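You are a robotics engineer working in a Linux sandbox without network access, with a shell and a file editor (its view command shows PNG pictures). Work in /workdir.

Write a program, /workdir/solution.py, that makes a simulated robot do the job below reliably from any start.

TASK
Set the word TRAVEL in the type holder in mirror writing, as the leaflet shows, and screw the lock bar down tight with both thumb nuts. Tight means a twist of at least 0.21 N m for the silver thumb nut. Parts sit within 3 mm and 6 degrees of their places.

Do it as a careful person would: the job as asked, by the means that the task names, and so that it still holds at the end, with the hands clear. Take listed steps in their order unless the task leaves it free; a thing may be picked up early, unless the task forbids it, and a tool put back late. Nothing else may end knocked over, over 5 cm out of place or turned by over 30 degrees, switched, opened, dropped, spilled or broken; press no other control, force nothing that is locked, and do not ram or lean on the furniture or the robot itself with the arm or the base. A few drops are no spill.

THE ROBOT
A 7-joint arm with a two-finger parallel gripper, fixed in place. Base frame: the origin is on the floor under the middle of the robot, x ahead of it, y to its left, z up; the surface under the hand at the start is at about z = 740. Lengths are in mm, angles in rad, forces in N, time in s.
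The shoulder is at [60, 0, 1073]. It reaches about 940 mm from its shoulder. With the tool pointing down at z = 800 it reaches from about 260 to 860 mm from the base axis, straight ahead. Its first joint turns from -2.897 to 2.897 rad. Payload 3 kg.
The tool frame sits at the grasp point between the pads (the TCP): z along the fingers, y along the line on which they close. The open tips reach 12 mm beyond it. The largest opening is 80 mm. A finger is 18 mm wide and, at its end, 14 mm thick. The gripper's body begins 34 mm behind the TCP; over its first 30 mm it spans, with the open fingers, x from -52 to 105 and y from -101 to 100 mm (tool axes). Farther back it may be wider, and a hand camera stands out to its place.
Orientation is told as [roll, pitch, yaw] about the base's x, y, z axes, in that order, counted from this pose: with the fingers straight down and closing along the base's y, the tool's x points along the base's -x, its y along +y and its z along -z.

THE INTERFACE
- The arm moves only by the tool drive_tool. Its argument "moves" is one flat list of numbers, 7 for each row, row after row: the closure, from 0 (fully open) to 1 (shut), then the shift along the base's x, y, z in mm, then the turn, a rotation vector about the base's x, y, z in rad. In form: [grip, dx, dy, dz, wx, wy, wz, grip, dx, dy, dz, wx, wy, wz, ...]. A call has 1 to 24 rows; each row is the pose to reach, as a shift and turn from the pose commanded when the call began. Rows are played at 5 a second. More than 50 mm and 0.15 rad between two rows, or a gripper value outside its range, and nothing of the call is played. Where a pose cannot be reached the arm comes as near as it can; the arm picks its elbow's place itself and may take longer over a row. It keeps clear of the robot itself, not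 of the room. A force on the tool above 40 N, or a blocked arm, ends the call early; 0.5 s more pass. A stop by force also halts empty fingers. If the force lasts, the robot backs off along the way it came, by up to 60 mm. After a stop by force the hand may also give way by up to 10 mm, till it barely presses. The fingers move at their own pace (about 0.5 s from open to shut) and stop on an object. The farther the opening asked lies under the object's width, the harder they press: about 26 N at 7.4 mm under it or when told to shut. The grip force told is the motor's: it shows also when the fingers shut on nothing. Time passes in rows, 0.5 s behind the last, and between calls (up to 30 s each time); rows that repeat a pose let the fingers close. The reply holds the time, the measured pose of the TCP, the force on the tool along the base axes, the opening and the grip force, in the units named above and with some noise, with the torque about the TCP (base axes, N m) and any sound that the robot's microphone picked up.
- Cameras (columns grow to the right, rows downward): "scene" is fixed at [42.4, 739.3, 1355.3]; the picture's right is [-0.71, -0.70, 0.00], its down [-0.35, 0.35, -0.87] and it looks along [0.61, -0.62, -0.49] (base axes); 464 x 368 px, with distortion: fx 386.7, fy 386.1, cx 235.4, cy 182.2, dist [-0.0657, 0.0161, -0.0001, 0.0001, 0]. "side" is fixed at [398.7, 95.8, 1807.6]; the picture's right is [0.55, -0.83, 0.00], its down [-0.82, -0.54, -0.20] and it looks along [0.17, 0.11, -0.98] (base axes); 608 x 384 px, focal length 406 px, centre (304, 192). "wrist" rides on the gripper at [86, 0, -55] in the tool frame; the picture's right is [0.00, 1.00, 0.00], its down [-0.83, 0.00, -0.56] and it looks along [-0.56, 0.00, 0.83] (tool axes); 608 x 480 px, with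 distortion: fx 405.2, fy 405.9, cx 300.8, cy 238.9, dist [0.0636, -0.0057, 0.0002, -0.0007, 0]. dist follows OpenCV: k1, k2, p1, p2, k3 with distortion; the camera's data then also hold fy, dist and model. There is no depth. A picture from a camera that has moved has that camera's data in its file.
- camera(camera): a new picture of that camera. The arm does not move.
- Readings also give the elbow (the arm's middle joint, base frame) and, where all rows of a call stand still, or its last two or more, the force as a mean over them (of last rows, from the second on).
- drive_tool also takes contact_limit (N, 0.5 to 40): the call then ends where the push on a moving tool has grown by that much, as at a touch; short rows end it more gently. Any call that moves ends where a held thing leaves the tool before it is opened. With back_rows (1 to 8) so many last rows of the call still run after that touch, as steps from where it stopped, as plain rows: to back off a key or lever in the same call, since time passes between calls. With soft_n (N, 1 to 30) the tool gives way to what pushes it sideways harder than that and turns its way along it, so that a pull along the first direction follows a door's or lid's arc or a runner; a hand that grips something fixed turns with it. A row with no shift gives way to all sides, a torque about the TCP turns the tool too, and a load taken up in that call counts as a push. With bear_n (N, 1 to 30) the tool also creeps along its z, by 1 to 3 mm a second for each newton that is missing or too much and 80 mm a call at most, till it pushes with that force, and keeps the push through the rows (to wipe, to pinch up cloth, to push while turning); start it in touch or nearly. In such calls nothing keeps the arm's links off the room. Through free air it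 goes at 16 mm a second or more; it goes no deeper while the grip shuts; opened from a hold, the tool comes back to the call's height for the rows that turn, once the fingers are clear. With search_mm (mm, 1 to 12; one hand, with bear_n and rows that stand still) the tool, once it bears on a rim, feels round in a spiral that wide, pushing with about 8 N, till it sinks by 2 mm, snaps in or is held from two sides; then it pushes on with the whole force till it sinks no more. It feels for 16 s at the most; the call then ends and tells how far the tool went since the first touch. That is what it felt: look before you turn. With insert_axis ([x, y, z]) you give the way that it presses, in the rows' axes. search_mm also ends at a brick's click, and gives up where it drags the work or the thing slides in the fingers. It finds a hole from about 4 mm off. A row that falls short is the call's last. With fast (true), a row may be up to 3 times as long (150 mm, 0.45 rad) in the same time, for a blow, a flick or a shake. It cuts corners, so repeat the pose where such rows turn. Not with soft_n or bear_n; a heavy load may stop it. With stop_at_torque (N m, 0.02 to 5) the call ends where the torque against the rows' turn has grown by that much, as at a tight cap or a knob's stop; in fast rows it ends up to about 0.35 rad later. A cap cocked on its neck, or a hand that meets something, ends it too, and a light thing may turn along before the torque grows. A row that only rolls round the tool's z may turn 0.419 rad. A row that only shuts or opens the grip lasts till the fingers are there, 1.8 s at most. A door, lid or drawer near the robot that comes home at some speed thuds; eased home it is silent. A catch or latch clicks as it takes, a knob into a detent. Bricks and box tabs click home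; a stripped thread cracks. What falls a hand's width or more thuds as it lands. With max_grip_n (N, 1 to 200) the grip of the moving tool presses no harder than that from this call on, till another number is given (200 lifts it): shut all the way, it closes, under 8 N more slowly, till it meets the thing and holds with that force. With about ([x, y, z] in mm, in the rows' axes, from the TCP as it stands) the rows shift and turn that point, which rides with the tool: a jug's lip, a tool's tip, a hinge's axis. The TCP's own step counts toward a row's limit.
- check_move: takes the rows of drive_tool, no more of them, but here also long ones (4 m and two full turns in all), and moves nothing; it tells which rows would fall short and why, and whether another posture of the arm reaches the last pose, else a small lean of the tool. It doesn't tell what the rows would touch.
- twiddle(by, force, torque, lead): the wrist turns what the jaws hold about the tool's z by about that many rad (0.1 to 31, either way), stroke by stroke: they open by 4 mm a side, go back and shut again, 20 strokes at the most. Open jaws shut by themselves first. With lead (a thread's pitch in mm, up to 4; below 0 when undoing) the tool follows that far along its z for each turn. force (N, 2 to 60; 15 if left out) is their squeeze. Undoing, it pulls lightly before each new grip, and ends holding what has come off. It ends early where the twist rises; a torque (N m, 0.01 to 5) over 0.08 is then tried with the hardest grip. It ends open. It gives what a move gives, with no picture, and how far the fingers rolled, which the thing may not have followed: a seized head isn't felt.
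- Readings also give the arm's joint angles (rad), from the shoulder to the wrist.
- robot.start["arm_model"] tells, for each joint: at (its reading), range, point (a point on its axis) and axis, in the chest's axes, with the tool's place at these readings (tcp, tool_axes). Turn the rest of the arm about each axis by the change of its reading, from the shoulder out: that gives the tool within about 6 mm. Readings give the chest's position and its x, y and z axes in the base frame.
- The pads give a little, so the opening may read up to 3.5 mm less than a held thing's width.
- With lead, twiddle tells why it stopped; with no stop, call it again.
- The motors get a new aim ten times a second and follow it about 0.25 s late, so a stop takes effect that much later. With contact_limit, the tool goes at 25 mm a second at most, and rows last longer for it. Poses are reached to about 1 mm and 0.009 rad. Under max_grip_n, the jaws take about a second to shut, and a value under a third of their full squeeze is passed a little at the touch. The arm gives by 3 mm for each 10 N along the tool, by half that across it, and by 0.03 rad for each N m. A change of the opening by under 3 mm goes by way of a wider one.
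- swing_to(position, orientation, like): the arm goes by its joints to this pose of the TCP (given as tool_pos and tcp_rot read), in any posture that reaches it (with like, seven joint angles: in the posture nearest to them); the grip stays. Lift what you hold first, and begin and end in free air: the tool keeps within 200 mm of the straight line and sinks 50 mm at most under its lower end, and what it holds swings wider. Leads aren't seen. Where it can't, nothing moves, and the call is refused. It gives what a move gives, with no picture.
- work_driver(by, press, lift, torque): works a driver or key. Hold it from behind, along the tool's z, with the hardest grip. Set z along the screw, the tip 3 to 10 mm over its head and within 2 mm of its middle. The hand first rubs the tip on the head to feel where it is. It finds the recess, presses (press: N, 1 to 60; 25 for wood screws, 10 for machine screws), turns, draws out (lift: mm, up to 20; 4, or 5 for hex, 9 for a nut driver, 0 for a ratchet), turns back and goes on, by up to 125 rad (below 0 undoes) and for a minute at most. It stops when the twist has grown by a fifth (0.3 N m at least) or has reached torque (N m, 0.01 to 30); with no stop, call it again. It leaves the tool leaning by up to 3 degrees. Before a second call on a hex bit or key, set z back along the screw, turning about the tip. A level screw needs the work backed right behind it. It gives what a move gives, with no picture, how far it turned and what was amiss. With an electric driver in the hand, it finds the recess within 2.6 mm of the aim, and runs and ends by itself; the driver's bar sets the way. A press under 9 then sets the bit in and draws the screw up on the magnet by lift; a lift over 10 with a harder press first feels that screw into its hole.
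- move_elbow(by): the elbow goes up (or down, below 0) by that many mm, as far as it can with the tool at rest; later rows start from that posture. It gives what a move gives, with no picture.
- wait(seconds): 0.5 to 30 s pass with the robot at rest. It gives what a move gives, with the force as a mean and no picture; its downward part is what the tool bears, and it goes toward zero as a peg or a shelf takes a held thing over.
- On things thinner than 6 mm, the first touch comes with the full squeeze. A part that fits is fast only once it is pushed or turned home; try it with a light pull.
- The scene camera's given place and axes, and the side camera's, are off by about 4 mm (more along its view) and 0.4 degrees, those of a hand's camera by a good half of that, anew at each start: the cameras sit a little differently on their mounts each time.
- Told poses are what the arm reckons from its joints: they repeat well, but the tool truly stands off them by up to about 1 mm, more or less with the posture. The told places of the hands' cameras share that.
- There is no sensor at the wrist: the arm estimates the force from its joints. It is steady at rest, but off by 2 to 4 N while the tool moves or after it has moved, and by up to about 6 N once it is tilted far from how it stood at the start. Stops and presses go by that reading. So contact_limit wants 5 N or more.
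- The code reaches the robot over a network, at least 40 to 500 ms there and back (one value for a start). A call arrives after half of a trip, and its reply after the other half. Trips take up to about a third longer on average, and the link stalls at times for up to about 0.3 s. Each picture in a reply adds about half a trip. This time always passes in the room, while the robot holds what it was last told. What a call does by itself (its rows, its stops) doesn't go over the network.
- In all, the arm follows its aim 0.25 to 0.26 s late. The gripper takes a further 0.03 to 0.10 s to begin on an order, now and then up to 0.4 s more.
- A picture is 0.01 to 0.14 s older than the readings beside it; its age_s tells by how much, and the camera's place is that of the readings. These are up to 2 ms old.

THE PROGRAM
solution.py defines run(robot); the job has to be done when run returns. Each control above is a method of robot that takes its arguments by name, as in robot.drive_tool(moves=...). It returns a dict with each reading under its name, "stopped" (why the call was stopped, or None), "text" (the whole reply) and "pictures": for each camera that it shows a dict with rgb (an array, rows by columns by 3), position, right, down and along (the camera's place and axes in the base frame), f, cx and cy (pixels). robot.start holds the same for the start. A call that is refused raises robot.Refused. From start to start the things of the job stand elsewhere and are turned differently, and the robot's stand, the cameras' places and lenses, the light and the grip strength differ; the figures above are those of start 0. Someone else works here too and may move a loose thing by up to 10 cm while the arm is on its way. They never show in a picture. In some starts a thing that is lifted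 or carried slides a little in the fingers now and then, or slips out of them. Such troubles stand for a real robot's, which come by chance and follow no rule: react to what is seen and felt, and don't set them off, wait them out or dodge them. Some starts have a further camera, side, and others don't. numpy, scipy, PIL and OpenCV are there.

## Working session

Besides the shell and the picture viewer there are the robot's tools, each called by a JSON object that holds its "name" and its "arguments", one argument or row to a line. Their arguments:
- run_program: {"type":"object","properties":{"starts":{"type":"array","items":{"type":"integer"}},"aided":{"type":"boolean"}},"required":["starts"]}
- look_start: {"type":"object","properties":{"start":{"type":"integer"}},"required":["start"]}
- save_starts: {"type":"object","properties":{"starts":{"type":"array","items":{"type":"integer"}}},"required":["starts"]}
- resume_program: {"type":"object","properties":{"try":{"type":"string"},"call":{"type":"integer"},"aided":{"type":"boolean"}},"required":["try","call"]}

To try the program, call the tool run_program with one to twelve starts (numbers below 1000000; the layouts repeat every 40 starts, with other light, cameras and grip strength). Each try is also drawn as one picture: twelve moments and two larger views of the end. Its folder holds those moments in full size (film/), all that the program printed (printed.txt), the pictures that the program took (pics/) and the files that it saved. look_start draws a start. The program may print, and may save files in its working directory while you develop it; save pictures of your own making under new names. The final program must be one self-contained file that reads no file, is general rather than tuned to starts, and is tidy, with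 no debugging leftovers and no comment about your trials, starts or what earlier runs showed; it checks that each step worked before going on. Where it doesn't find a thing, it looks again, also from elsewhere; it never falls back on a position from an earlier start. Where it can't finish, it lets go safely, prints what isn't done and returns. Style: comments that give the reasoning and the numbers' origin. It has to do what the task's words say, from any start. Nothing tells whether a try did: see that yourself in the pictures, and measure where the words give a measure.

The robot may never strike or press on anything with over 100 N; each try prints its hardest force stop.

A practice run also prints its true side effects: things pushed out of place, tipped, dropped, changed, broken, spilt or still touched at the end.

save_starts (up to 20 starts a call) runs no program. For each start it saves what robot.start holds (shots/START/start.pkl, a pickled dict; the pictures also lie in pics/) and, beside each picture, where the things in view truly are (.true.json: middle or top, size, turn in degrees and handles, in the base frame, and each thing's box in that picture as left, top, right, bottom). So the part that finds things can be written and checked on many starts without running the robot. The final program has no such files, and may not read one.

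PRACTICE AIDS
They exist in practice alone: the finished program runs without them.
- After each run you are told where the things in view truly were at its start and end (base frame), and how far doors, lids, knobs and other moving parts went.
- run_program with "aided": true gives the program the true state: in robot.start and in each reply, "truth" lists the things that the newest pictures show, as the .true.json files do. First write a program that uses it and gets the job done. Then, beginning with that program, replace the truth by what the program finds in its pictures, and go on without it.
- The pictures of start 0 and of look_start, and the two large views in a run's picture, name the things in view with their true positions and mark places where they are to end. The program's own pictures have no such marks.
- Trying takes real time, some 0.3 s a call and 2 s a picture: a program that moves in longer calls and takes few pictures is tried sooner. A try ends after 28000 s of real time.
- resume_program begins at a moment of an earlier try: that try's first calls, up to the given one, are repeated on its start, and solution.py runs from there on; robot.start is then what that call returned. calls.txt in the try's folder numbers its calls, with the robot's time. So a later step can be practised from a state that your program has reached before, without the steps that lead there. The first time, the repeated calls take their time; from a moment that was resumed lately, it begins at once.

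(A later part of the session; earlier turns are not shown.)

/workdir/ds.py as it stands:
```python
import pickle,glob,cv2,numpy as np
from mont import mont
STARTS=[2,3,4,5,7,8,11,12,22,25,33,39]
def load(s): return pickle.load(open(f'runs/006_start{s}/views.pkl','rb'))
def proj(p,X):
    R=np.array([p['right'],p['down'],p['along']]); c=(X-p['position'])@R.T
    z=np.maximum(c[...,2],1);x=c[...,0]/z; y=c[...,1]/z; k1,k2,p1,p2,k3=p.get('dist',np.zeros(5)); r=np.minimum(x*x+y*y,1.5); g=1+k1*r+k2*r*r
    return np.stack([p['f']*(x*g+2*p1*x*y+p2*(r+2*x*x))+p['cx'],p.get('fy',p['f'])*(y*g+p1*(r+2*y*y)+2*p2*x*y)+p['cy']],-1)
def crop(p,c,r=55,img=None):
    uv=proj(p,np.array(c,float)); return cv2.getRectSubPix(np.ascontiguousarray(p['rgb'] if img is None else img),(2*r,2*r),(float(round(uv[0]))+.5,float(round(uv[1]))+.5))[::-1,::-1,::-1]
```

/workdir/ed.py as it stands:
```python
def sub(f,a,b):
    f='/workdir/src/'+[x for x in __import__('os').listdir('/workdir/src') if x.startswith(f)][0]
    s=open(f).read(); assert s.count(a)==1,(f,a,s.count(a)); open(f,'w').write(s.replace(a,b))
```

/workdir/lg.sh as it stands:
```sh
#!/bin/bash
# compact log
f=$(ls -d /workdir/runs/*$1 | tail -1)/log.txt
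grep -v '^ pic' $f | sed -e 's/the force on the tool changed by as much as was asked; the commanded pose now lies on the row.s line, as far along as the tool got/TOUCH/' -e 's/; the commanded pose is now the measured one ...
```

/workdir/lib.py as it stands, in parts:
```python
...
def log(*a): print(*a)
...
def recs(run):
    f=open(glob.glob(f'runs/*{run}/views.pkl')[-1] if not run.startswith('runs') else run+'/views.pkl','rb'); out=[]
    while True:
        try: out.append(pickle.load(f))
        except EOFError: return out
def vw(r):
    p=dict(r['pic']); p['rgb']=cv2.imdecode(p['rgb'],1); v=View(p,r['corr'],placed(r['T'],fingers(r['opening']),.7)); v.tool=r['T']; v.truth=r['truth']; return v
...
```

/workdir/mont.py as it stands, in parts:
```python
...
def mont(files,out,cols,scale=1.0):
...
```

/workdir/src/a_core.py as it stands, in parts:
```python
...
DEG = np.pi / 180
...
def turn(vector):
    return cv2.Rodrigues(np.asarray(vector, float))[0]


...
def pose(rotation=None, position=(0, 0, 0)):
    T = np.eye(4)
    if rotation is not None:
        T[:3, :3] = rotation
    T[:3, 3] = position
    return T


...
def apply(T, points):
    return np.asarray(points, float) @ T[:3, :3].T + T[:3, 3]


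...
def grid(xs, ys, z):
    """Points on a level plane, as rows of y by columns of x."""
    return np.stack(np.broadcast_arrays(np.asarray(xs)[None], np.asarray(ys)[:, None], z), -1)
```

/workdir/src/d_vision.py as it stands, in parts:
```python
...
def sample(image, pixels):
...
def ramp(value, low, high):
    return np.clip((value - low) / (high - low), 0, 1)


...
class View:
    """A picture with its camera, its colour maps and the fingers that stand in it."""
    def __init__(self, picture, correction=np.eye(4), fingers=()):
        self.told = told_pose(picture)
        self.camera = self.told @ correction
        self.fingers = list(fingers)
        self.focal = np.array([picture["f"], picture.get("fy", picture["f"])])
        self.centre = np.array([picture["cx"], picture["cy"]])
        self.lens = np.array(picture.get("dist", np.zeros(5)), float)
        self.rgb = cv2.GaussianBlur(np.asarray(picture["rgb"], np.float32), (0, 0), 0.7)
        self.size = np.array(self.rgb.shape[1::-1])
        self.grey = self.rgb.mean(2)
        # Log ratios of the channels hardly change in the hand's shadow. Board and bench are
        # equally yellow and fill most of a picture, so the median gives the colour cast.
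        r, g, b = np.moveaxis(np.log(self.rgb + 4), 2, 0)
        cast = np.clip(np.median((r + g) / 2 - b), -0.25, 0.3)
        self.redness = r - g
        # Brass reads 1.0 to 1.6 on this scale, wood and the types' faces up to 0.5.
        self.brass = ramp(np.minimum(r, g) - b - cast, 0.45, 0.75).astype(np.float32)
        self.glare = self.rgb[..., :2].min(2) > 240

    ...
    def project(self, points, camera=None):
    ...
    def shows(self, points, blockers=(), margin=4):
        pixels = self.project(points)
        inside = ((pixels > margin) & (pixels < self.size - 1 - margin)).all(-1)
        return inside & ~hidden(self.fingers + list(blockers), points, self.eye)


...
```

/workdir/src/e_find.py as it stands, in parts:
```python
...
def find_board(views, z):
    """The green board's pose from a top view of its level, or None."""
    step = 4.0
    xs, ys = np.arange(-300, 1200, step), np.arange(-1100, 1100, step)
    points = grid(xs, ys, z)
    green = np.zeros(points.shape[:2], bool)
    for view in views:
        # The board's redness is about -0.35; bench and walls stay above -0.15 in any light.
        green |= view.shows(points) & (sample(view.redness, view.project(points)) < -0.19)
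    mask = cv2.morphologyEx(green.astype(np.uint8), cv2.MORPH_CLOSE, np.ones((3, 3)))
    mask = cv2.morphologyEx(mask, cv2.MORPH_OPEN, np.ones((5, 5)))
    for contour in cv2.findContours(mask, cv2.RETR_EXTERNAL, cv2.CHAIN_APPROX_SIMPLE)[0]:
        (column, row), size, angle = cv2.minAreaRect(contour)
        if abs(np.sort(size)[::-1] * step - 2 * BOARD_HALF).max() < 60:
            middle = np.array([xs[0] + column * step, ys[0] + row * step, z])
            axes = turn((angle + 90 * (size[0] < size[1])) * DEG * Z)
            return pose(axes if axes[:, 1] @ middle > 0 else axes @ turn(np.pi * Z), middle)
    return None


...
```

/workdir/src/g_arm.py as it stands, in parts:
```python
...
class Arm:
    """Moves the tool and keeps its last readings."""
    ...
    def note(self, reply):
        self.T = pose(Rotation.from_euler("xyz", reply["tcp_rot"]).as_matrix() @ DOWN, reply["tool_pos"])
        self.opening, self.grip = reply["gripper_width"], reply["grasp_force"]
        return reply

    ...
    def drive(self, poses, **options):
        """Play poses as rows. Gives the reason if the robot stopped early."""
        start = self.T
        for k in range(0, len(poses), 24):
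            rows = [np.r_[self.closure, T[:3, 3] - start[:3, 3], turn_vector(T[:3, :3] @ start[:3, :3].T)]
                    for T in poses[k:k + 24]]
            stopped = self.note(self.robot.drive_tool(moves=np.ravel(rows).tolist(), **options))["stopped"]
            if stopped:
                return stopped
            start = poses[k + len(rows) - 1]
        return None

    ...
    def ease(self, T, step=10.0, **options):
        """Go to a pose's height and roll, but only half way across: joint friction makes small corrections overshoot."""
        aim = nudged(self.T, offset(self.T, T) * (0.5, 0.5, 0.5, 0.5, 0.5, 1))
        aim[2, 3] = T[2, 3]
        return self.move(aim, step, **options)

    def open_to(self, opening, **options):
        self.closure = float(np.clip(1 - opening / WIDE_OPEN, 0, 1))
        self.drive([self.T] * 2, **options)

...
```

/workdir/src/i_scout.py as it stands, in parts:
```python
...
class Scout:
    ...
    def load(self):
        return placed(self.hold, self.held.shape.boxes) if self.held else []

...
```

```bash
cd /workdir && awk '$1>=790 && $1<=850' runs/018_start6/moves.txt | sed -e 's/drive_tool//' -e 's/\] \[[-0-9., ]*\]$//' -e 's/\[[-0-9., ]*$//' | cut -c1-150; ./lg.sh 018_start1 200 | grep -B5 -A2 '^holder' | grep -A2 stroke; ./lg.sh 018_start6 120 | tail -32
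```

```text
790  {} 1375.2 [615.3, 117.8, 800.2] [0.0, -0.002, 1.4] [-1.7, -3.7, 1.3] [-0.1, 0.38, 0.22] 26.4 39.6 
791  {} 1376.3 [615.0, 118.7, 800.2] [-0.002, 0.002, 1.038] [-4.4, 0.0, -1.1] [-0.09, 0.15, -0.15] 26.9 40.8 
792  {'max_grip_n': 200} 1378.2 [615.0, 118.7, 800.2] [0.0, 0.002, 1.035] [0.2, -3.0, -2.1] [0.0, 0.06, -0.16] 33.8 0.0 
793  {} 1381.3 [615.7, 117.5, 800.4] [-0.003, -0.002, 2.086] [0.4, 1.2, -1.1] [-0.55, 0.2, -0.43] 33.8 0.1 
794  {'max_grip_n': 35} 1382.9 [616.0, 117.8, 800.6] [-0.003, -0.002, 2.087] [-0.1, 0.5, -1.2] [-0.44, 0.01, -0.33] 27.0 33.5 
795  {} 1384.1 [615.4, 117.0, 800.4] [-0.003, -0.003, 1.73] [-1.4, -1.4, -1.7] [-0.3, -0.14, -0.27] 26.4 31.3 
796  {} 1385.3 [614.6, 118.1, 800.0] [0.002, -0.002, 1.398] [-3.4, -3.3, 0.8] [-0.01, 0.03, 0.17] 26.6 31.3 
797  {} 1386.5 [614.3, 118.6, 800.0] [-0.002, 0.0, 1.042] [-6.3, 0.0, 0.9] [-0.18, 0.33, -0.13] 26.9 33.2 
798  {'max_grip_n': 200} 1388.9 [614.4, 118.6, 800.0] [-0.002, 0.0, 1.038] [0.7, -1.3, -1.7] [-0.18, 0.41, -0.15] 33.8 0.1 
799  {} 1391.9 [615.4, 117.2, 800.7] [0.002, 0.002, 2.082] [0.2, -4.1, 0.3] [-0.07, 0.21, -0.05] 33.8 0.0 
800  {'max_grip_n': 35} 1393.3 [615.6, 117.3, 800.9] [0.0, 0.002, 2.082] [0.7, -3.1, -0.1] [-0.15, 0.41, 0.0] 27.0 33.2 
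801  {} 1394.5 [615.1, 116.6, 800.8] [0.0, 0.0, 1.725] [-2.4, -2.0, -1.6] [-0.34, 0.33, -0.03] 26.4 30.4 
802  {} 1395.7 [613.9, 113.7, 800.4] [0.0, 0.0, 1.393] [-6.6, -8.2, 1.6] [-0.27, 0.25, 0.45] 26.4 30.9 
803  {} 1396.9 [613.1, 112.3, 800.1] [0.002, 0.0, 1.028] [-11.3, -14.3, 3.2] [-0.22, 0.05, -0.05] 25.8 28.4 
804  {'max_grip_n': 200} 1398.7 [613.1, 112.3, 800.2] [0.002, 0.0, 1.024] [-0.8, -1.9, -0.7] [-0.23, -0.1, -0.22] 33.8 0.0 
805  {} 1401.8 [616.2, 120.6, 800.6] [-0.002, -0.003, 2.091] [-1.3, -3.6, -1.1] [0.07, -0.1, -0.21] 33.8 0.1 
806  {'max_grip_n': 35} 1403.2 [617.0, 120.7, 801.1] [-0.005, -0.003, 2.091] [1.7, -2.1, -0.6] [0.1, -0.16, 0.01] 26.9 33.0 
807  {} 1404.3 [617.1, 120.2, 801.0] [-0.009, -0.005, 1.742] [4.0, 0.1, -2.7] [-0.24, 0.21, -0.26] 26.6 31.8 
808  {} 1405.5 [617.0, 120.3, 800.9] [-0.005, -0.007, 1.403] [1.2, -0.5, -0.6] [-0.3, 0.37, 0.08] 26.4 30.8 
809  {} 1406.7 [616.7, 120.3, 800.7] [-0.003, -0.009, 1.044] [-0.3, -1.0, -1.6] [-0.17, 0.03, -0.43] 27.0 34.0 
810  {'max_grip_n': 200} 1407.9 [616.8, 120.3, 800.7] [-0.003, -0.007, 1.044] [-1.9, -1.6, -1.8] [-0.24, -0.06, -0.33] 33.9 0.1 
811  {} 1410.9 [615.8, 119.3, 800.9] [-0.003, 0.002, 2.08] [1.1, -2.2, -1.9] [-0.12, 0.34, -0.16] 33.9 0.1 
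812  {'max_grip_n': 35} 1412.5 [616.3, 119.7, 801.3] [-0.007, 0.002, 2.08] [4.7, 0.5, -1.6] [-0.12, 0.3, -0.16] 26.9 32.9 
813  {} 1413.7 [616.0, 119.2, 801.1] [-0.003, 0.002, 1.729] [1.7, -0.3, -1.3] [-0.1, 0.01, -0.24] 26.6 31.3 
814  {} 1414.9 [615.5, 119.4, 800.7] [-0.002, 0.002, 1.391] [0.0, -2.7, -2.0] [-0.13, 0.16, 0.34] 26.6 30.8 
815  {} 1416.0 [614.7, 119.4, 800.6] [-0.004, 0.002, 1.03] [-2.2, -2.1, -1.2] [-0.23, 0.12, -0.02] 26.9 33.4 
816  {'max_grip_n': 200} 1417.5 [615.9, 119.7, 800.3] [-0.004, 0.004, 1.03] [-0.5, -1.9, -3.1] [-0.35, -0.1, -0.11] 33.9 0.1 
817  {} 1420.5 [614.7, 118.5, 801.1] [-0.002, 0.003, 2.086] [0.3, -0.9, -2.6] [-0.15, 0.07, -0.15] 33.9 0.1 
818  {'max_grip_n': 35} 1421.9 [615.4, 118.6, 801.3] [-0.005, 0.003, 2.086] [2.7, -0.3, -2.2] [-0.1, -0.07, -0.16] 26.9 33.4 
819  {} 1423.1 [615.0, 117.8, 800.8] [0.0, 0.002, 1.735] [-0.3, -3.4, -2.6] [-0.19, 0.31, -0.16] 26.6 31.2 
820  {} 1424.3 [614.1, 118.2, 800.8] [0.002, 0.0, 1.398] [-3.3, -2.7, 0.2] [-0.26, 0.25, 0.21] 26.6 31.5 
821  {} 1425.5 [613.4, 118.7, 800.5] [0.005, 0.005, 1.042] [-7.0, 0.3, 0.0] [-0.47, 0.08, -0.16] 27.0 33.4 
822  {'max_grip_n': 200} 1427.3 [613.3, 118.7, 800.5] [0.004, 0.003, 1.038] [-1.8, -0.8, -0.6] [-0.48, 0.17, -0.18] 33.9 0.1 
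823  {} 1430.3 [614.9, 117.7, 800.8] [-0.002, 0.0, 2.082] [0.4, -0.3, -1.5] [-0.3, 0.07, -0.06] 33.9 0.0 
824  {'max_grip_n': 35} 1431.7 [615.2, 117.8, 801.0] [-0.003, 0.0, 2.081] [-0.4, -2.0, 0.3] [-0.33, 0.16, 0.02] 26.9 32.3 
825  {} 1432.9 [614.4, 117.3, 800.9] [0.0, -0.002, 1.726] [-3.8, -2.7, -2.6] [-0.35, 0.39, -0.29] 26.6 30.6 
826  {} 1434.1 [613.2, 115.0, 800.7] [0.003, 0.0, 1.392] [-8.0, -9.2, 1.7] [-0.53, 0.16, 0.34] 26.2 29.5 
827  {} 1435.3 [612.7, 113.2, 800.8] [0.0, 0.01, 1.032] [-10.5, -10.4, 3.8] [-0.43, 0.36, 0.09] 25.9 28.2 
828  {'max_grip_n': 200} 1437.1 [612.6, 113.2, 800.8] [0.0, 0.011, 1.026] [0.4, -1.7, 0.4] [-0.4, 0.28, -0.05] 33.9 0.0 
829  {} 1440.1 [616.3, 121.1, 800.6] [0.001, -0.007, 2.091] [0.0, -0.6, -1.2] [-0.43, 0.25, 0.1] 33.9 0.1 
830  {'max_grip_n': 35} 1441.7 [617.2, 121.3, 800.8] [-0.001, -0.007, 2.091] [1.3, 1.1, 0.5] [-0.57, 0.16, 0.17] 26.9 32.9 
831  {} 1442.9 [617.1, 121.0, 800.4] [-0.002, -0.009, 1.742] [5.1, 0.9, -0.3] [-0.28, 0.16, -0.07] 26.7 32.5 
832  {} 1444.1 [616.7, 120.3, 800.4] [-0.002, -0.01, 1.403] [2.8, -1.2, -0.2] [-0.17, 0.29, 0.26] 26.2 30.8 
833  {} 1445.3 [616.4, 120.5, 800.1] [0.0, -0.013, 1.04] [1.6, -1.7, -2.8] [-0.02, 0.42, -0.22] 27.0 34.2 
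834  {'max_grip_n': 200} 1446.7 [616.4, 120.5, 800.0] [0.0, -0.013, 1.04] [0.9, -1.3, -2.3] [-0.15, 0.3, -0.2] 33.9 0.1 
835  {} 1449.7 [615.6, 119.7, 800.4] [-0.005, 0.004, 2.084] [0.0, -0.8, -0.9] [-0.31, 0.09, -0.13] 33.9 0.1 
836  {'max_grip_n': 35} 1451.0 [616.3, 120.5, 800.8] [-0.007, 0.002, 2.086] [1.2, 0.1, 0.2] [-0.17, 0.15, -0.06] 26.9 33.9 
837  {} 1452.2 [616.1, 119.5, 800.6] [-0.005, 0.0, 1.73] [2.8, 0.5, -0.8] [-0.18, -0.03, -0.24] 26.7 32.5 
838  {} 1453.4 [615.6, 119.4, 800.9] [-0.005, -0.002, 1.393] [0.5, -4.6, 0.2] [-0.02, 0.17, 0.33] 26.2 30.7 
839  {} 1454.6 [615.1, 119.3, 800.4] [-0.002, -0.004, 1.035] [-1.9, -1.9, -0.9] [-0.26, 0.11, -0.05] 27.0 34.4 
840  {'max_grip_n': 200} 1456.0 [615.6, 119.2, 799.9] [-0.002, -0.004, 1.035] [0.3, -1.8, -0.9] [-0.3, 0.25, -0.1] 33.9 0.0 
841  {} 1459.0 [615.1, 118.9, 801.6] [-0.005, 0.009, 2.084] [0.4, -1.6, -0.7] [-0.26, 0.14, -0.08] 33.9 0.1 
842  {'max_grip_n': 35} 1460.4 [615.8, 119.3, 801.6] [-0.009, 0.009, 2.082] [5.1, 0.2, -1.9] [-0.15, 0.11, -0.03] 26.9 33.8 
843  {} 1461.6 [615.2, 119.0, 801.6] [-0.006, 0.005, 1.726] [1.8, 0.0, -0.5] [-0.29, 0.45, -0.19] 26.6 32.4 
844  {} 1462.8 [614.5, 119.2, 801.2] [-0.003, 0.004, 1.389] [-2.2, -1.8, 0.3] [0.16, -0.03, 0.21] 26.2 31.4 
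845  {} 1464.0 [613.7, 119.1, 800.8] [-0.002, 0.007, 1.035] [-5.0, -0.1, -2.0] [-0.15, 0.03, 0.1] 27.0 34.0 
846  {'max_grip_n': 200} 1465.7 [613.7, 119.0, 800.8] [0.0, 0.007, 1.031] [0.7, -1.3, -3.1] [-0.18, 0.22, -0.04] 33.9 0.1 
847  {} 1467.7 [614.6, 118.9, 850.6] [0.0, 0.007, 1.031] [-1.0, -1.8, -2.1] [-0.26, -0.13, -0.05] 33.9 0.1 
848 wait {'seconds': 0.5} 1468.9 [614.8, 118.8, 850.6] [0.0, 0.007, 1.031] [-1.3, -1.8, -2.1] [-0.28, -0.16, -0.02] 33.9 0.0 
850 wait {'seconds': 0.5} 1471.2 [614.8, 118.8, 850.6] [0.0, 0.007, 1.031] [-0.9, -1.8, -2.0] [-0.28, -0.12, -0.05] 33.9 0.0 
 stroke [25.4, 25.4, 25.4, 25.4] 21.3 [-0.5 0.5 0.5]
--
 stroke [26.9, 26.9, 26.9, 26.9] 20.7 [0.1 0.2 0.3]
 stroke [25.4, 25.4, 25.4, 25.4] 21.0 [-0.1 -0.4 0.8]
 stroke [26.9, 25.7, 27.6, 25.7] 20.7 [0.3 0.5 0.7]
 stroke [27.4, 25.7, 27.4, 26.2] 20.7 [-0.1 -0.7 0.4]
 stroke [27.1, 25.7, 27.4, 26.4] 20.5 [0.2 0.3 0.5]
holder [ 1.044 0.742 0.435 0. -0. -0. ] 0.91
 in_place the nut [-0.042 -0.191 0.051 0. 0.001 0.311] 0.94 
--
 stroke [27.4, 27.4, 27.4, 27.4] 20.9 [0. 1. 0.6]
--
 stroke [25.4, 25.4, 25.4, 25.4] 20.7 [ 0.1 -0.7 0.9]
 stroke [27.1, 25.4, 25.4, 25.4] 21.1 [0.4 0.3 0.2]
 stroke [27.1, 25.4, 25.4, 26.9] 20.5 [-0.5 -1.9 1.2]
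 stroke [25.7, 27.4, 26.4, 26.9] 21.1 [-0.5 -1. 0.7]
 stroke [25.7, 27.4, 26.4, 26.9] 20.9 [-0.4 0.3 0.3]
holder [-1.042 1.261 -0.431 0. -0. 0.003] 0.82
 in_place the nut [ 0.315 -0.008 -0.057 0.001 0.002 0.338] 0.88 
 stroke [25.9, 25.9, 25.9, 25.9] 32.4 [ 0.2 -0.4 0.8]
 stroke [26.2, 25.4, 27.0, 26.1] 32.1 [-0.5 -1. 0.7]
 stroke [27.0, 25.4, 26.4, 26.9] 40.8 [-0.2 -0.7 0.8]
 stroke [27.0, 26.4, 26.6, 26.9] 33.2 [-0.5 -0. 1. ]
 stroke [27.0, 26.4, 26.4, 25.8] 28.4 [4.4 4.1 0.9]
 stroke [26.9, 26.6, 26.4, 27.0] 34.0 [-0.8 -2.9 0.3]
 stroke [26.9, 26.6, 26.6, 26.9] 33.4 [-1. -0.8 0.4]
 stroke [26.9, 26.6, 26.6, 27.0] 33.4 [-1. 0.7 0.5]
 stroke [26.9, 26.6, 26.2, 25.9] 28.2 [3.5 4. 0.2]
 stroke [26.9, 26.7, 26.2, 27.0] 34.2 [-1.1 -2.8 0.9]
 stroke [26.9, 26.7, 26.2, 27.0] 34.4 [-0.7 -1.1 0.6]
 stroke [26.9, 26.6, 26.2, 27.0] 34.0 [-1.2 0.3 0.2]
holder [-2.458 0.632 -0.243 0. -0. 0.01 ] 0.83
 in_place the nut [ 0.522 0.014 -0.145 0.001 0.003 0.131] 0.9 
holder [ 0.357 0.048 -0.013 0. -0. 0.001] 0.82
 in_place type T [0. 0. 0. 0. 0. 0.] 0.0 (None, 0.0)
 in_place type R [0. 0. 0. 0. 0. 0.] 0.0 (None, 0.0)
 in_place type A [0. 0. 0. 0. 0. 0.] 0.0 (None, 0.0)
 in_place type V [-0.435 -0.037 1.281 0.001 0.001 0.012] 0.73 (None, 0.0)
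 in_place type E [-0.177 -0.109 1.052 0.002 -0.003 0.022] 0.45 ('E', np.float64(3.5161490150087817))
 in_place type L [-0.493 -0.446 1.424 0.002 0.001 -0.007] 0.58 ('L', np.float64(3.0271652275970493))
 in_place the bar [-0.291 0.032 -0.215 -0. 0.002 0.005] 0.65 
 in_place the nut [0. 0. 0. 0. 0. 0.] 0.0 
 in_place the nut [ 0.335 -0.034 0.071 0.001 0.002 0.13 ] 0.91 
holder [-0.08 0.419 -0.067 0. -0. 0.001] 0.85
 in_place type T [-0.126 0.149 0.066 0.001 -0. -0.001] 0.76 ('T', np.float64(1.7768031151078825))
 in_place type R [-0.253 -0.039 0.303 0.002 -0.001 -0.002] 0.73 ('R', np.float64(1.8106426479621331))
 in_place type A [ 0.059 -0.178 0.716 0.002 -0.001 -0.004] 0.74 ('A', np.float64(1.8104438309056008))
 in_place type V [0.72 0.17 0.068 0.002 0.003 0.008] 0.69 ('V', np.float64(1.768786859958349))
 in_place type E [-0.391 -0.212 0.284 0.002 -0.001 -0.011] 0.72 ('E', np.float64(1.7046015494773967))
 in_place the nut [ 0.013 -0.365 0.147 0.003 -0.003 0.358] 0.93 
END cpu 49.42426864
```

```bash
cd /workdir && tail -22 runs/018_start1/moves.txt | cut -c1-135; cat > src/t_x1.py <<'E'


def run(robot):
    a = Arm(robot)
    start = pose(turn(60 * DEG * Z) @ a.T[:3, :3], a.T[:3, 3])
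    for t in (0.21, 0.25, 0.28):
        a.open_to(34)
        a.ease(start)
        d = a.note(robot.twiddle(by=np.pi / 3, force=60, torque=t))
        print(t, d['stopped'], '|', [l for l in d['text'].split('\n') if not l.startswith(('chest', 'elbow', 'joint', 'stopped'))], [k for k in d])
E
./build.sh x1
```

```text
850 drive_tool {} 1488.5 [667.0, 269.0, 800.0] [0.0, 0.0, 1.747] [-1.6, -4.7, -0.7] [0.23, 0.27, -0.05] 25.4 20.7 [0.106, 0.764, 0.342,
851 drive_tool {} 1489.7 [666.4, 269.3, 799.8] [0.002, 0.002, 1.398] [-3.5, -4.2, 0.7] [0.37, 0.1, 0.23] 25.4 21.0 [0.164, 0.75, 0.278,
852 drive_tool {} 1490.8 [666.6, 270.7, 799.8] [0.002, 0.002, 1.053] [-2.3, -0.7, 0.1] [0.35, 0.16, -0.06] 26.9 20.5 [0.223, 0.742, 0.2
853 drive_tool {'max_grip_n': 200} 1492.0 [667.5, 270.0, 799.9] [-0.007, 0.003, 1.042] [0.5, -1.5, -1.6] [0.04, 0.22, 0.17] 33.8 0.1 [0
854 drive_tool {} 1494.9 [666.2, 269.5, 800.6] [0.003, 0.003, 2.096] [-0.1, -1.3, 0.5] [0.28, 0.01, 0.11] 33.8 0.0 [0.052, 0.778, 0.405
855 drive_tool {'max_grip_n': 35} 1496.3 [666.4, 270.0, 800.8] [0.002, 0.004, 2.091] [0.9, -1.3, 0.0] [0.56, 0.06, -0.03] 25.7 21.0 [0.
856 drive_tool {} 1497.5 [666.2, 269.1, 800.7] [0.002, 0.002, 1.75] [1.0, -2.8, -1.0] [0.25, 0.17, 0.18] 27.4 20.5 [0.105, 0.761, 0.344
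857 drive_tool {} 1498.7 [665.6, 268.9, 800.3] [0.002, 0.0, 1.394] [0.1, -3.3, 0.3] [0.08, 0.24, 0.04] 26.4 20.6 [0.161, 0.747, 0.279, 
858 drive_tool {} 1499.8 [665.8, 270.2, 800.3] [0.002, -0.002, 1.06] [-0.9, -0.4, -0.6] [0.23, 0.52, 0.26] 26.9 21.1 [0.218, 0.738, 0.2
859 drive_tool {'max_grip_n': 200} 1501.2 [666.4, 269.4, 800.3] [0.002, -0.002, 1.049] [-0.3, -1.0, -1.0] [0.32, 0.06, 0.07] 33.8 0.1 [
860 drive_tool {} 1504.2 [665.5, 270.1, 800.8] [0.0, 0.005, 2.096] [0.9, -0.7, -0.7] [0.22, 0.19, -0.03] 33.8 0.0 [0.052, 0.775, 0.405,
861 drive_tool {'max_grip_n': 35} 1505.5 [665.7, 270.4, 801.1] [0.001, 0.005, 2.091] [0.7, 0.1, -1.9] [0.33, 0.02, -0.27] 25.7 20.9 [0.
862 drive_tool {} 1506.7 [665.7, 269.3, 801.1] [-0.002, 0.004, 1.754] [3.0, -0.3, -1.3] [0.3, 0.09, 0.13] 27.4 21.2 [0.105, 0.757, 0.34
863 drive_tool {} 1507.8 [665.0, 268.8, 800.6] [0.0, 0.002, 1.391] [-1.1, -3.8, -0.4] [0.41, -0.02, -0.16] 26.4 20.8 [0.162, 0.745, 0.2
864 drive_tool {} 1509.0 [664.8, 269.5, 800.7] [0.003, 0.002, 1.054] [-2.9, -0.2, -1.3] [0.15, 0.12, 0.31] 26.9 20.9 [0.218, 0.737, 0.2
865 drive_tool {'max_grip_n': 200} 1510.4 [665.4, 268.8, 800.7] [0.002, 0.002, 1.044] [1.2, -1.1, -1.7] [0.35, 0.23, -0.03] 33.8 0.1 [0
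866 drive_tool {} 1512.1 [665.2, 269.0, 850.3] [0.003, 0.002, 1.044] [0.5, -1.2, -0.4] [0.28, 0.02, -0.01] 33.8 0.0 [0.204, 0.641, 0.23
867 wait {'seconds': 0.5} 1513.4 [665.3, 269.0, 850.3] [0.003, 0.002, 1.044] [-0.1, -0.9, -0.5] [0.2, 0.03, -0.07] 33.8 0.1 [0.204, 0.6
869 wait {'seconds': 0.5} 1515.6 [665.3, 269.0, 850.3] [0.003, 0.002, 1.044] [-0.3, -1.2, -1.0] [0.22, -0.03, -0.02] 33.8 0.2 [0.204, 0
871 drive_tool {} 1520.0 [644.6, 144.6, 886.6] [-0.002, -0.004, 0.003] [-0.2, -0.7, 0.0] [0.14, 0.08, -0.09] 33.8 0.2 [0.208, 0.407, 0.
872 drive_tool {} 1521.6 [644.6, 144.8, 886.5] [-0.002, -0.004, 0.003] [0.2, -0.8, -0.1] [0.1, 0.18, -0.2] 79.9 0.0 [0.208, 0.407, 0.03
873 wait {'seconds': 0.5} 1522.8 [644.6, 144.8, 886.5] [-0.002, -0.004, 0.003] [0.5, -0.9, 0.3] [0.15, 0.2, -0.23] 79.9 0.1 [0.208, 0.4
1863 solution.py
```

{"name": "resume_program", "arguments": {
  "try": "018_start1",
  "call": 865
}}

```text
start 1: the program ran to its end; ended at 1555 s after 9 calls; force stops 0; side effects: none; picture: runs/019_start1/film.png
truly, at the start (base frame, mm): brass letter v type middle [585.0, 118.0, 769.0], turned 137.0 degrees; brass letter e type middle [741.0, 491.0, 769.0], turned -81.0 degrees; brass letter t type middle [724.0, 315.0, 769.0], turned 102.0 degrees; brass letter a type middle [566.0, 160.0, 769.0], turned -99.0 degrees; brass letter l type middle [616.0, -146.0, 769.0], turned 175.0 degrees; brass letter r type middle [838.0, 208.0, 769.0], turned -22.0 degrees; lock bar middle [775.0, 170.0, 765.0], turned -90.0 degrees; silver thumb nut middle [605.0, 376.0, 757.0], turned -158.0 degrees; silver thumb nut middle [796.0, -98.0, 757.0], turned 34.0 degrees; brass letter f type middle [705.0, -20.0, 769.0], turned -90.0 degrees
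truly, at the end (base frame, mm): brass letter v type middle [666.0, 183.0, 783.0], turned -90.0 degrees; brass letter e type middle [665.0, 207.0, 783.0], turned -90.0 degrees; brass letter t type middle [666.0, 109.0, 783.0], turned -90.0 degrees; brass letter a type middle [666.0, 158.0, 783.0], turned -90.0 degrees; brass letter l type middle [665.0, 232.0, 783.0], turned -90.0 degrees; brass letter r type middle [666.0, 134.0, 783.0], turned -90.0 degrees; lock bar middle [666.0, 170.0, 783.0], turned -89.0 degrees; silver thumb nut middle [666.0, 71.0, 793.0], turned 32.0 degrees; silver thumb nut middle [665.0, 271.0, 793.0], turned 94.0 degrees; type holder middle [666.0, 171.0, 776.0], turned -90.0 degrees; green project board middle [707.0, 171.0, 751.0], turned -90.0 degrees; brass letter k type middle [637.0, 421.0, 769.0], turned -90.0 degrees; brass letter f type middle [707.0, -19.0, 769.0], turned -90.0 degrees; journal title leaflet middle [970.0, 170.0, 873.0], turned -90.0 degrees
0.21 the twist at the wrist rose to the torque asked for | ['time: 1526.7', 'tool_pos: [665.8, 270.0, 800.7]', 'tcp_rot: [0.002, 0.0, 2.042]', 'ft_force: [1.2, -1.3, 0.0]', 'mean force: [1.16, -1.17, -0.57]', 'torque: [0.27, 0.15, -0.1]', 'gripper_width: 40.6', 'grasp_force: 0.0', 'fingers rolled: 0.035', 'strokes: 2'] ['stopped', 'text', 'time', 'tool_pos', 'tcp_rot', 'ft_force', 'mean force', 'torque', 'gripper_width', 'grasp_force', 'joint angles', 'elbow', 'chest position', 'chest axes', 'fingers rolled', 'strokes', 'pictures']
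0.25 the twist at the wrist rose to the torque asked for | ['time: 1541.0', 'tool_pos: [665.6, 269.5, 800.7]', 'tcp_rot: [0.0, -0.002, 2.051]', 'ft_force: [-0.3, -1.1, -1.2]', 'mean force: [-0.44, -1.04, -1.01]', 'torque: [0.15, 0.14, 0.01]', 'gripper_width: 40.6', 'grasp_force: 0.1', 'fingers rolled: 0.035', 'strokes: 2'] ['stopped', 'text', 'time', 'tool_pos', 'tcp_rot', 'ft_force', 'mean force', 'torque', 'gripper_width', 'grasp_force', 'joint angles', 'elbow', 'chest position', 'chest axes', 'fingers rolled', 'strokes', 'pictures']
0.28 the twist at the wrist rose to the torque asked for | ['time: 1555.2', 'tool_pos: [665.4, 269.8, 800.8]', 'tcp_rot: [0.0, -0.001, 2.032]', 'ft_force: [-0.1, -1.8, -0.8]', 'mean force: [-0.44, -1.33, -0.77]', 'torque: [0.3, 0.13, -0.03]', 'gripper_width: 40.6', 'grasp_force: 0.1', 'fingers rolled: 0.035', 'strokes: 2'] ['stopped', 'text', 'time', 'tool_pos', 'tcp_rot', 'ft_force', 'mean force', 'torque', 'gripper_width', 'grasp_force', 'joint angles', 'elbow', 'chest position', 'chest axes', 'fingers rolled', 'strokes', 'pictures']
```

```bash
cd /workdir; cat > q2.py <<'E'
from lib import *
for s in range(40):
    d=pickle.load(open(f'shots/{s}/start.pkl','rb'))
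    bar=[t for t in json.load(open(f'shots/{s}/pics/000_scene.true.json'))['things'] if t['name']=='lock bar'][0]
    B=pose(turn(Z*bar['yaw']*DEG),[*bar['centre'][:2],750])@pose(None,[0,-70,0])
    o=[]
    for c in ('scene','side','wrist'):
        if c not in d['pictures']: o.append('none'); continue
        v=View(d['pictures'][c])
        a=apply(B,grid(range(-320,321,10),range(-130,131,10),0)).reshape(-1,3); b=apply(B,grid(range(-400,401,10),range(-300,-170,10),-10)).reshape(-1,3)
        a=a[v.shows(a)]; b=b[v.shows(b)]
        o.append('%5.2f %5.2f'%tuple(np.median(sample(v.redness,v.project(p))) if len(p)>20 else np.nan for p in (a,b)))
    print(s,*o,sep=' | ',end='\n' if s%2 else '      ')
E
python3 q2.py; python3 t1.py
```

```text
0 | -0.18  0.07 | -0.25  0.00 | -0.26 -0.00      1 | -0.32 -0.06 | -0.29 -0.02 | -0.28 -0.03
2 | -0.33 -0.07 | -0.31 -0.04 | -0.30 -0.06      3 | -0.28 -0.02 | -0.28 -0.02 | -0.30 -0.04
4 | -0.22  0.03 | -0.31 -0.04 | -0.29 -0.02      5 | -0.28 -0.02 | -0.32 -0.05 | -0.30 -0.04
6 | -0.25  0.01 | -0.30 -0.04 | -0.26  0.00      7 | -0.29 -0.03 | -0.32 -0.05 | -0.28 -0.03
8 | -0.17  0.08 | -0.30 -0.04 | -0.26  0.00      9 | -0.20  0.04 | -0.18  0.06 | -0.25  0.01
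10 | -0.34 -0.07 | -0.26 -0.00 | -0.27 -0.01      11 | -0.29 -0.02 | -0.23  0.02 | -0.22  0.02
12 | -0.24  0.02 | -0.30 -0.05 | -0.24 -0.01      13 | -0.25  0.00 | -0.30 -0.04 | -0.25  0.00
14 | -0.27 -0.02 | -0.27 -0.01 | -0.25 -0.02      15 | -0.26 -0.00 | -0.27 -0.01 | -0.26 -0.00
16 | -0.26  0.00 | -0.30 -0.04 | -0.23  0.01      17 | -0.30 -0.04 | -0.31 -0.05 | -0.31 -0.04
18 | -0.31 -0.05 | -0.32 -0.07 | -0.30 -0.05      19 | -0.23  0.03 | -0.21  0.03 | -0.22  0.01
20 | -0.23  0.03 | -0.27 -0.02 | -0.27 -0.03      21 | -0.37 -0.10 | -0.32 -0.06 | -0.31 -0.05
22 | -0.20  0.05 | -0.24  0.01 | -0.23  0.02      23 | -0.24  0.01 | -0.24  0.02 | -0.23 -0.00
24 | -0.28 -0.02 | -0.27 -0.01 | -0.27 -0.03      25 | -0.38 -0.11 | -0.34 -0.08 | -0.40 -0.14
26 | -0.30 -0.04 | -0.28 -0.02 | -0.30 -0.05      27 | -0.39 -0.13 | -0.29 -0.03 | -0.27 -0.02
28 | -0.27 -0.01 | -0.27 -0.01 | -0.25 -0.01      29 | -0.24  0.01 | -0.15  0.10 | -0.21  0.05
30 | -0.33 -0.06 | -0.33 -0.07 | -0.30 -0.05      31 | -0.27 -0.02 | -0.24  0.01 | -0.25 -0.01
32 | -0.27 -0.01 | -0.34 -0.08 | -0.27 -0.03      33 | -0.29 -0.03 | -0.29 -0.04 | -0.24  0.00
34 | -0.29 -0.03 | -0.26  0.00 | -0.25 -0.04      35 | -0.25 -0.00 | -0.23  0.03 | -0.27 -0.03
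36 | -0.26  0.00 | -0.29 -0.04 | -0.25 -0.00      37 | -0.28 -0.02 | -0.27 -0.01 | -0.25 -0.00
38 | -0.25  0.01 | -0.31 -0.05 | -0.31 -0.06      39 | -0.27 -0.02 | -0.28 -0.02 | -0.26 -0.01
0 [None, (9, 0)]; 1 [(3, 0), (5, 0)]; 2 [(10, 0), (4, 0)]; 3 [(10, 0), (6, 0)]; 4 [(2, 0), (5, 0)]; 5 [(10, 0), (3, 0)]; 6 [(7, 0), (1, 0)]; 7 [(7, 0), (5, 0)]; 8 [None, (4, 0)]; 9 [(3, 0), None]; 10 [(8, 0), (5, 0)]; 11 [(8, 0), (3, 0)]; 12 [(5, 0), (7, 0)]; 13 [(9, 0), (3, 0)]; 14 [(4, 0), (2, 0)]; 15 [None, None]; 16 [(5, 0), (4, 0)]; 17 [(2, 0), (2, 0)]; 18 [(5, 0), (1, 0)]; 19 [(9, 0), (8, 0)]; 20 [(12, 0), (2, 0)]; 21 [(9, 0), (2, 0)]; 22 [(3, 0), (6, 0)]; 23 [(4, 0), (5, 0)]; 24 [(5, 0), (5, 1)]; 25 [(6, 0), (4, 0)]; 26 [None, None]; 27 [(4, 0), (5, 0)]; 28 [(9, 0), (2, 0)]; 29 [(5, 0), None]; 30 [(10, 1), (5, 0)]; 31 [(4, 0), (2, 0)]; 32 [(13, 0), (5, 0)]; 33 [(14, 0), (2, 0)]; 34 [(10, 0), (5, 0)]; 35 [(16, 0), (5, 0)]; 36 [(3, 0), (4, 0)]; 37 [(12, 0), (4, 0)]; 38 [(8, 0), (6, 0)]; 39 [None, (4, 0)]; 
```

```bash
cd /workdir && cat > q.py <<'E'
from ed import sub
sub('d_','''        self.redness = r - g
''','''        # Grey things and the board, which is 0.26 less red, give two peaks; the grey one is set to zero.
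        greys, some = np.arange(-0.18, 0.14, 0.005), (r - g)[::6, ::6].reshape(-1, 1)
        votes = ramp(-abs(abs(some - greys + 0.13) - 0.13), -0.05, 0).sum(0)
        self.redness = (r - g - greys[votes.argmax()]).astype(np.float32)
''')
sub('e_','''        # The board's redness is about -0.35; bench and walls stay above -0.15 in any light.
        green |= view.shows(points) & (sample(view.redness, view.project(points)) < -0.19)''',
'''        green |= view.shows(points) & (abs(sample(view.redness, view.project(points)) + 0.26) < 0.11)''')
E
python3 q.py; python3 t1.py; cat > q2.py <<'E'
from lib import *
ims=[]
for s in (15,26,39):
    d=pickle.load(open(f'shots/{s}/start.pkl','rb'))
    ims+= [cv2.resize(np.asarray(d['pictures'][c]['rgb']),(480,330)) for c in ('scene','side')]
mont(ims,'v/a.png',2,1)
for run in ('018_start1','018_start6'):
    o=[]
    for r in recs(run):
        v=vw(r); l=np.log(v.rgb+4); o.append(round(float((l[0,0,0]-l[0,0,1])-v.redness[0,0])*100))
    print(o)
E
python3 q2.py
```

```text
0 [(3, 0), (10, 0)]; 1 [(2, 0), (5, 0)]; 2 [(10, 0), (4, 0)]; 3 [(9, 0), (6, 0)]; 4 [(3, 0), (5, 0)]; 5 [(9, 0), (3, 0)]; 6 [(9, 0), (1, 0)]; 7 [(7, 0), (5, 0)]; 8 [(2, 0), (4, 0)]; 9 [(7, 0), (1, 0)]; 10 [(6, 0), (2, 0)]; 11 [(9, 0), (2, 0)]; 12 [(5, 1), (7, 0)]; 13 [(9, 0), (3, 0)]; 14 [(3, 0), (4, 0)]; 15 [None, None]; 16 [(6, 0), (4, 0)]; 17 [(2, 0), (3, 0)]; 18 [(5, 0), (1, 0)]; 19 [(9, 0), (8, 0)]; 20 [(12, 0), (2, 0)]; 21 [(10, 0), (2, 0)]; 22 [(4, 0), (6, 0)]; 23 [(4, 0), (3, 0)]; 24 [(5, 0), (5, 0)]; 25 [(6, 0), (5, 0)]; 26 [None, None]; 27 [(4, 0), (5, 0)]; 28 [(11, 0), (3, 0)]; 29 [(6, 0), (2, 0)]; 30 [(10, 0), (4, 0)]; 31 [(4, 0), (2, 0)]; 32 [(11, 0), (4, 0)]; 33 [(14, 0), (2, 0)]; 34 [(10, 0), (5, 0)]; 35 [(18, 0), (4, 0)]; 36 [(4, 0), (4, 0)];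 37 [(12, 0), (4, 0)]; 38 [(8, 0), (6, 0)]; 39 [None, (4, 0)]; [-3, -3, -4, -3, -3, -3, -3, -3, -3, -3, -3, -3, -3, -4, -4, -4, 0, -1, 0, -2, -3, -1, -1, 0, -3, -3, -3, -3, -3, -3, -3, -3, -3, -4, -4, -3, -4, -3, -3, -3, -3, -3, -3, -3, -3, -3, -3, -3, -3, -3, -4, -3, -3, -4, -3, -5, -4, -3, -4, -3, -3, -4, -3, -3, -4, -5, -5, -4, -4, -4]
[0, 0, 0, 0, 0, 0, 0, 0, 0, 0, 0, 0, 0, 0, 0, 0, 2, 2, 3, -1, 0, -1, 0, 0, 0, 0, 0, 0, 0, 0, 0, 0, 0, 0, 0, 0, 0, 0, 0, 0, 0, 0, 0, 0, 0, 0, 0, 0, 0, 0, 0, 0, 0, 0, 0, 0, 0, 0, 0, 0, 0, 0, 0]
```

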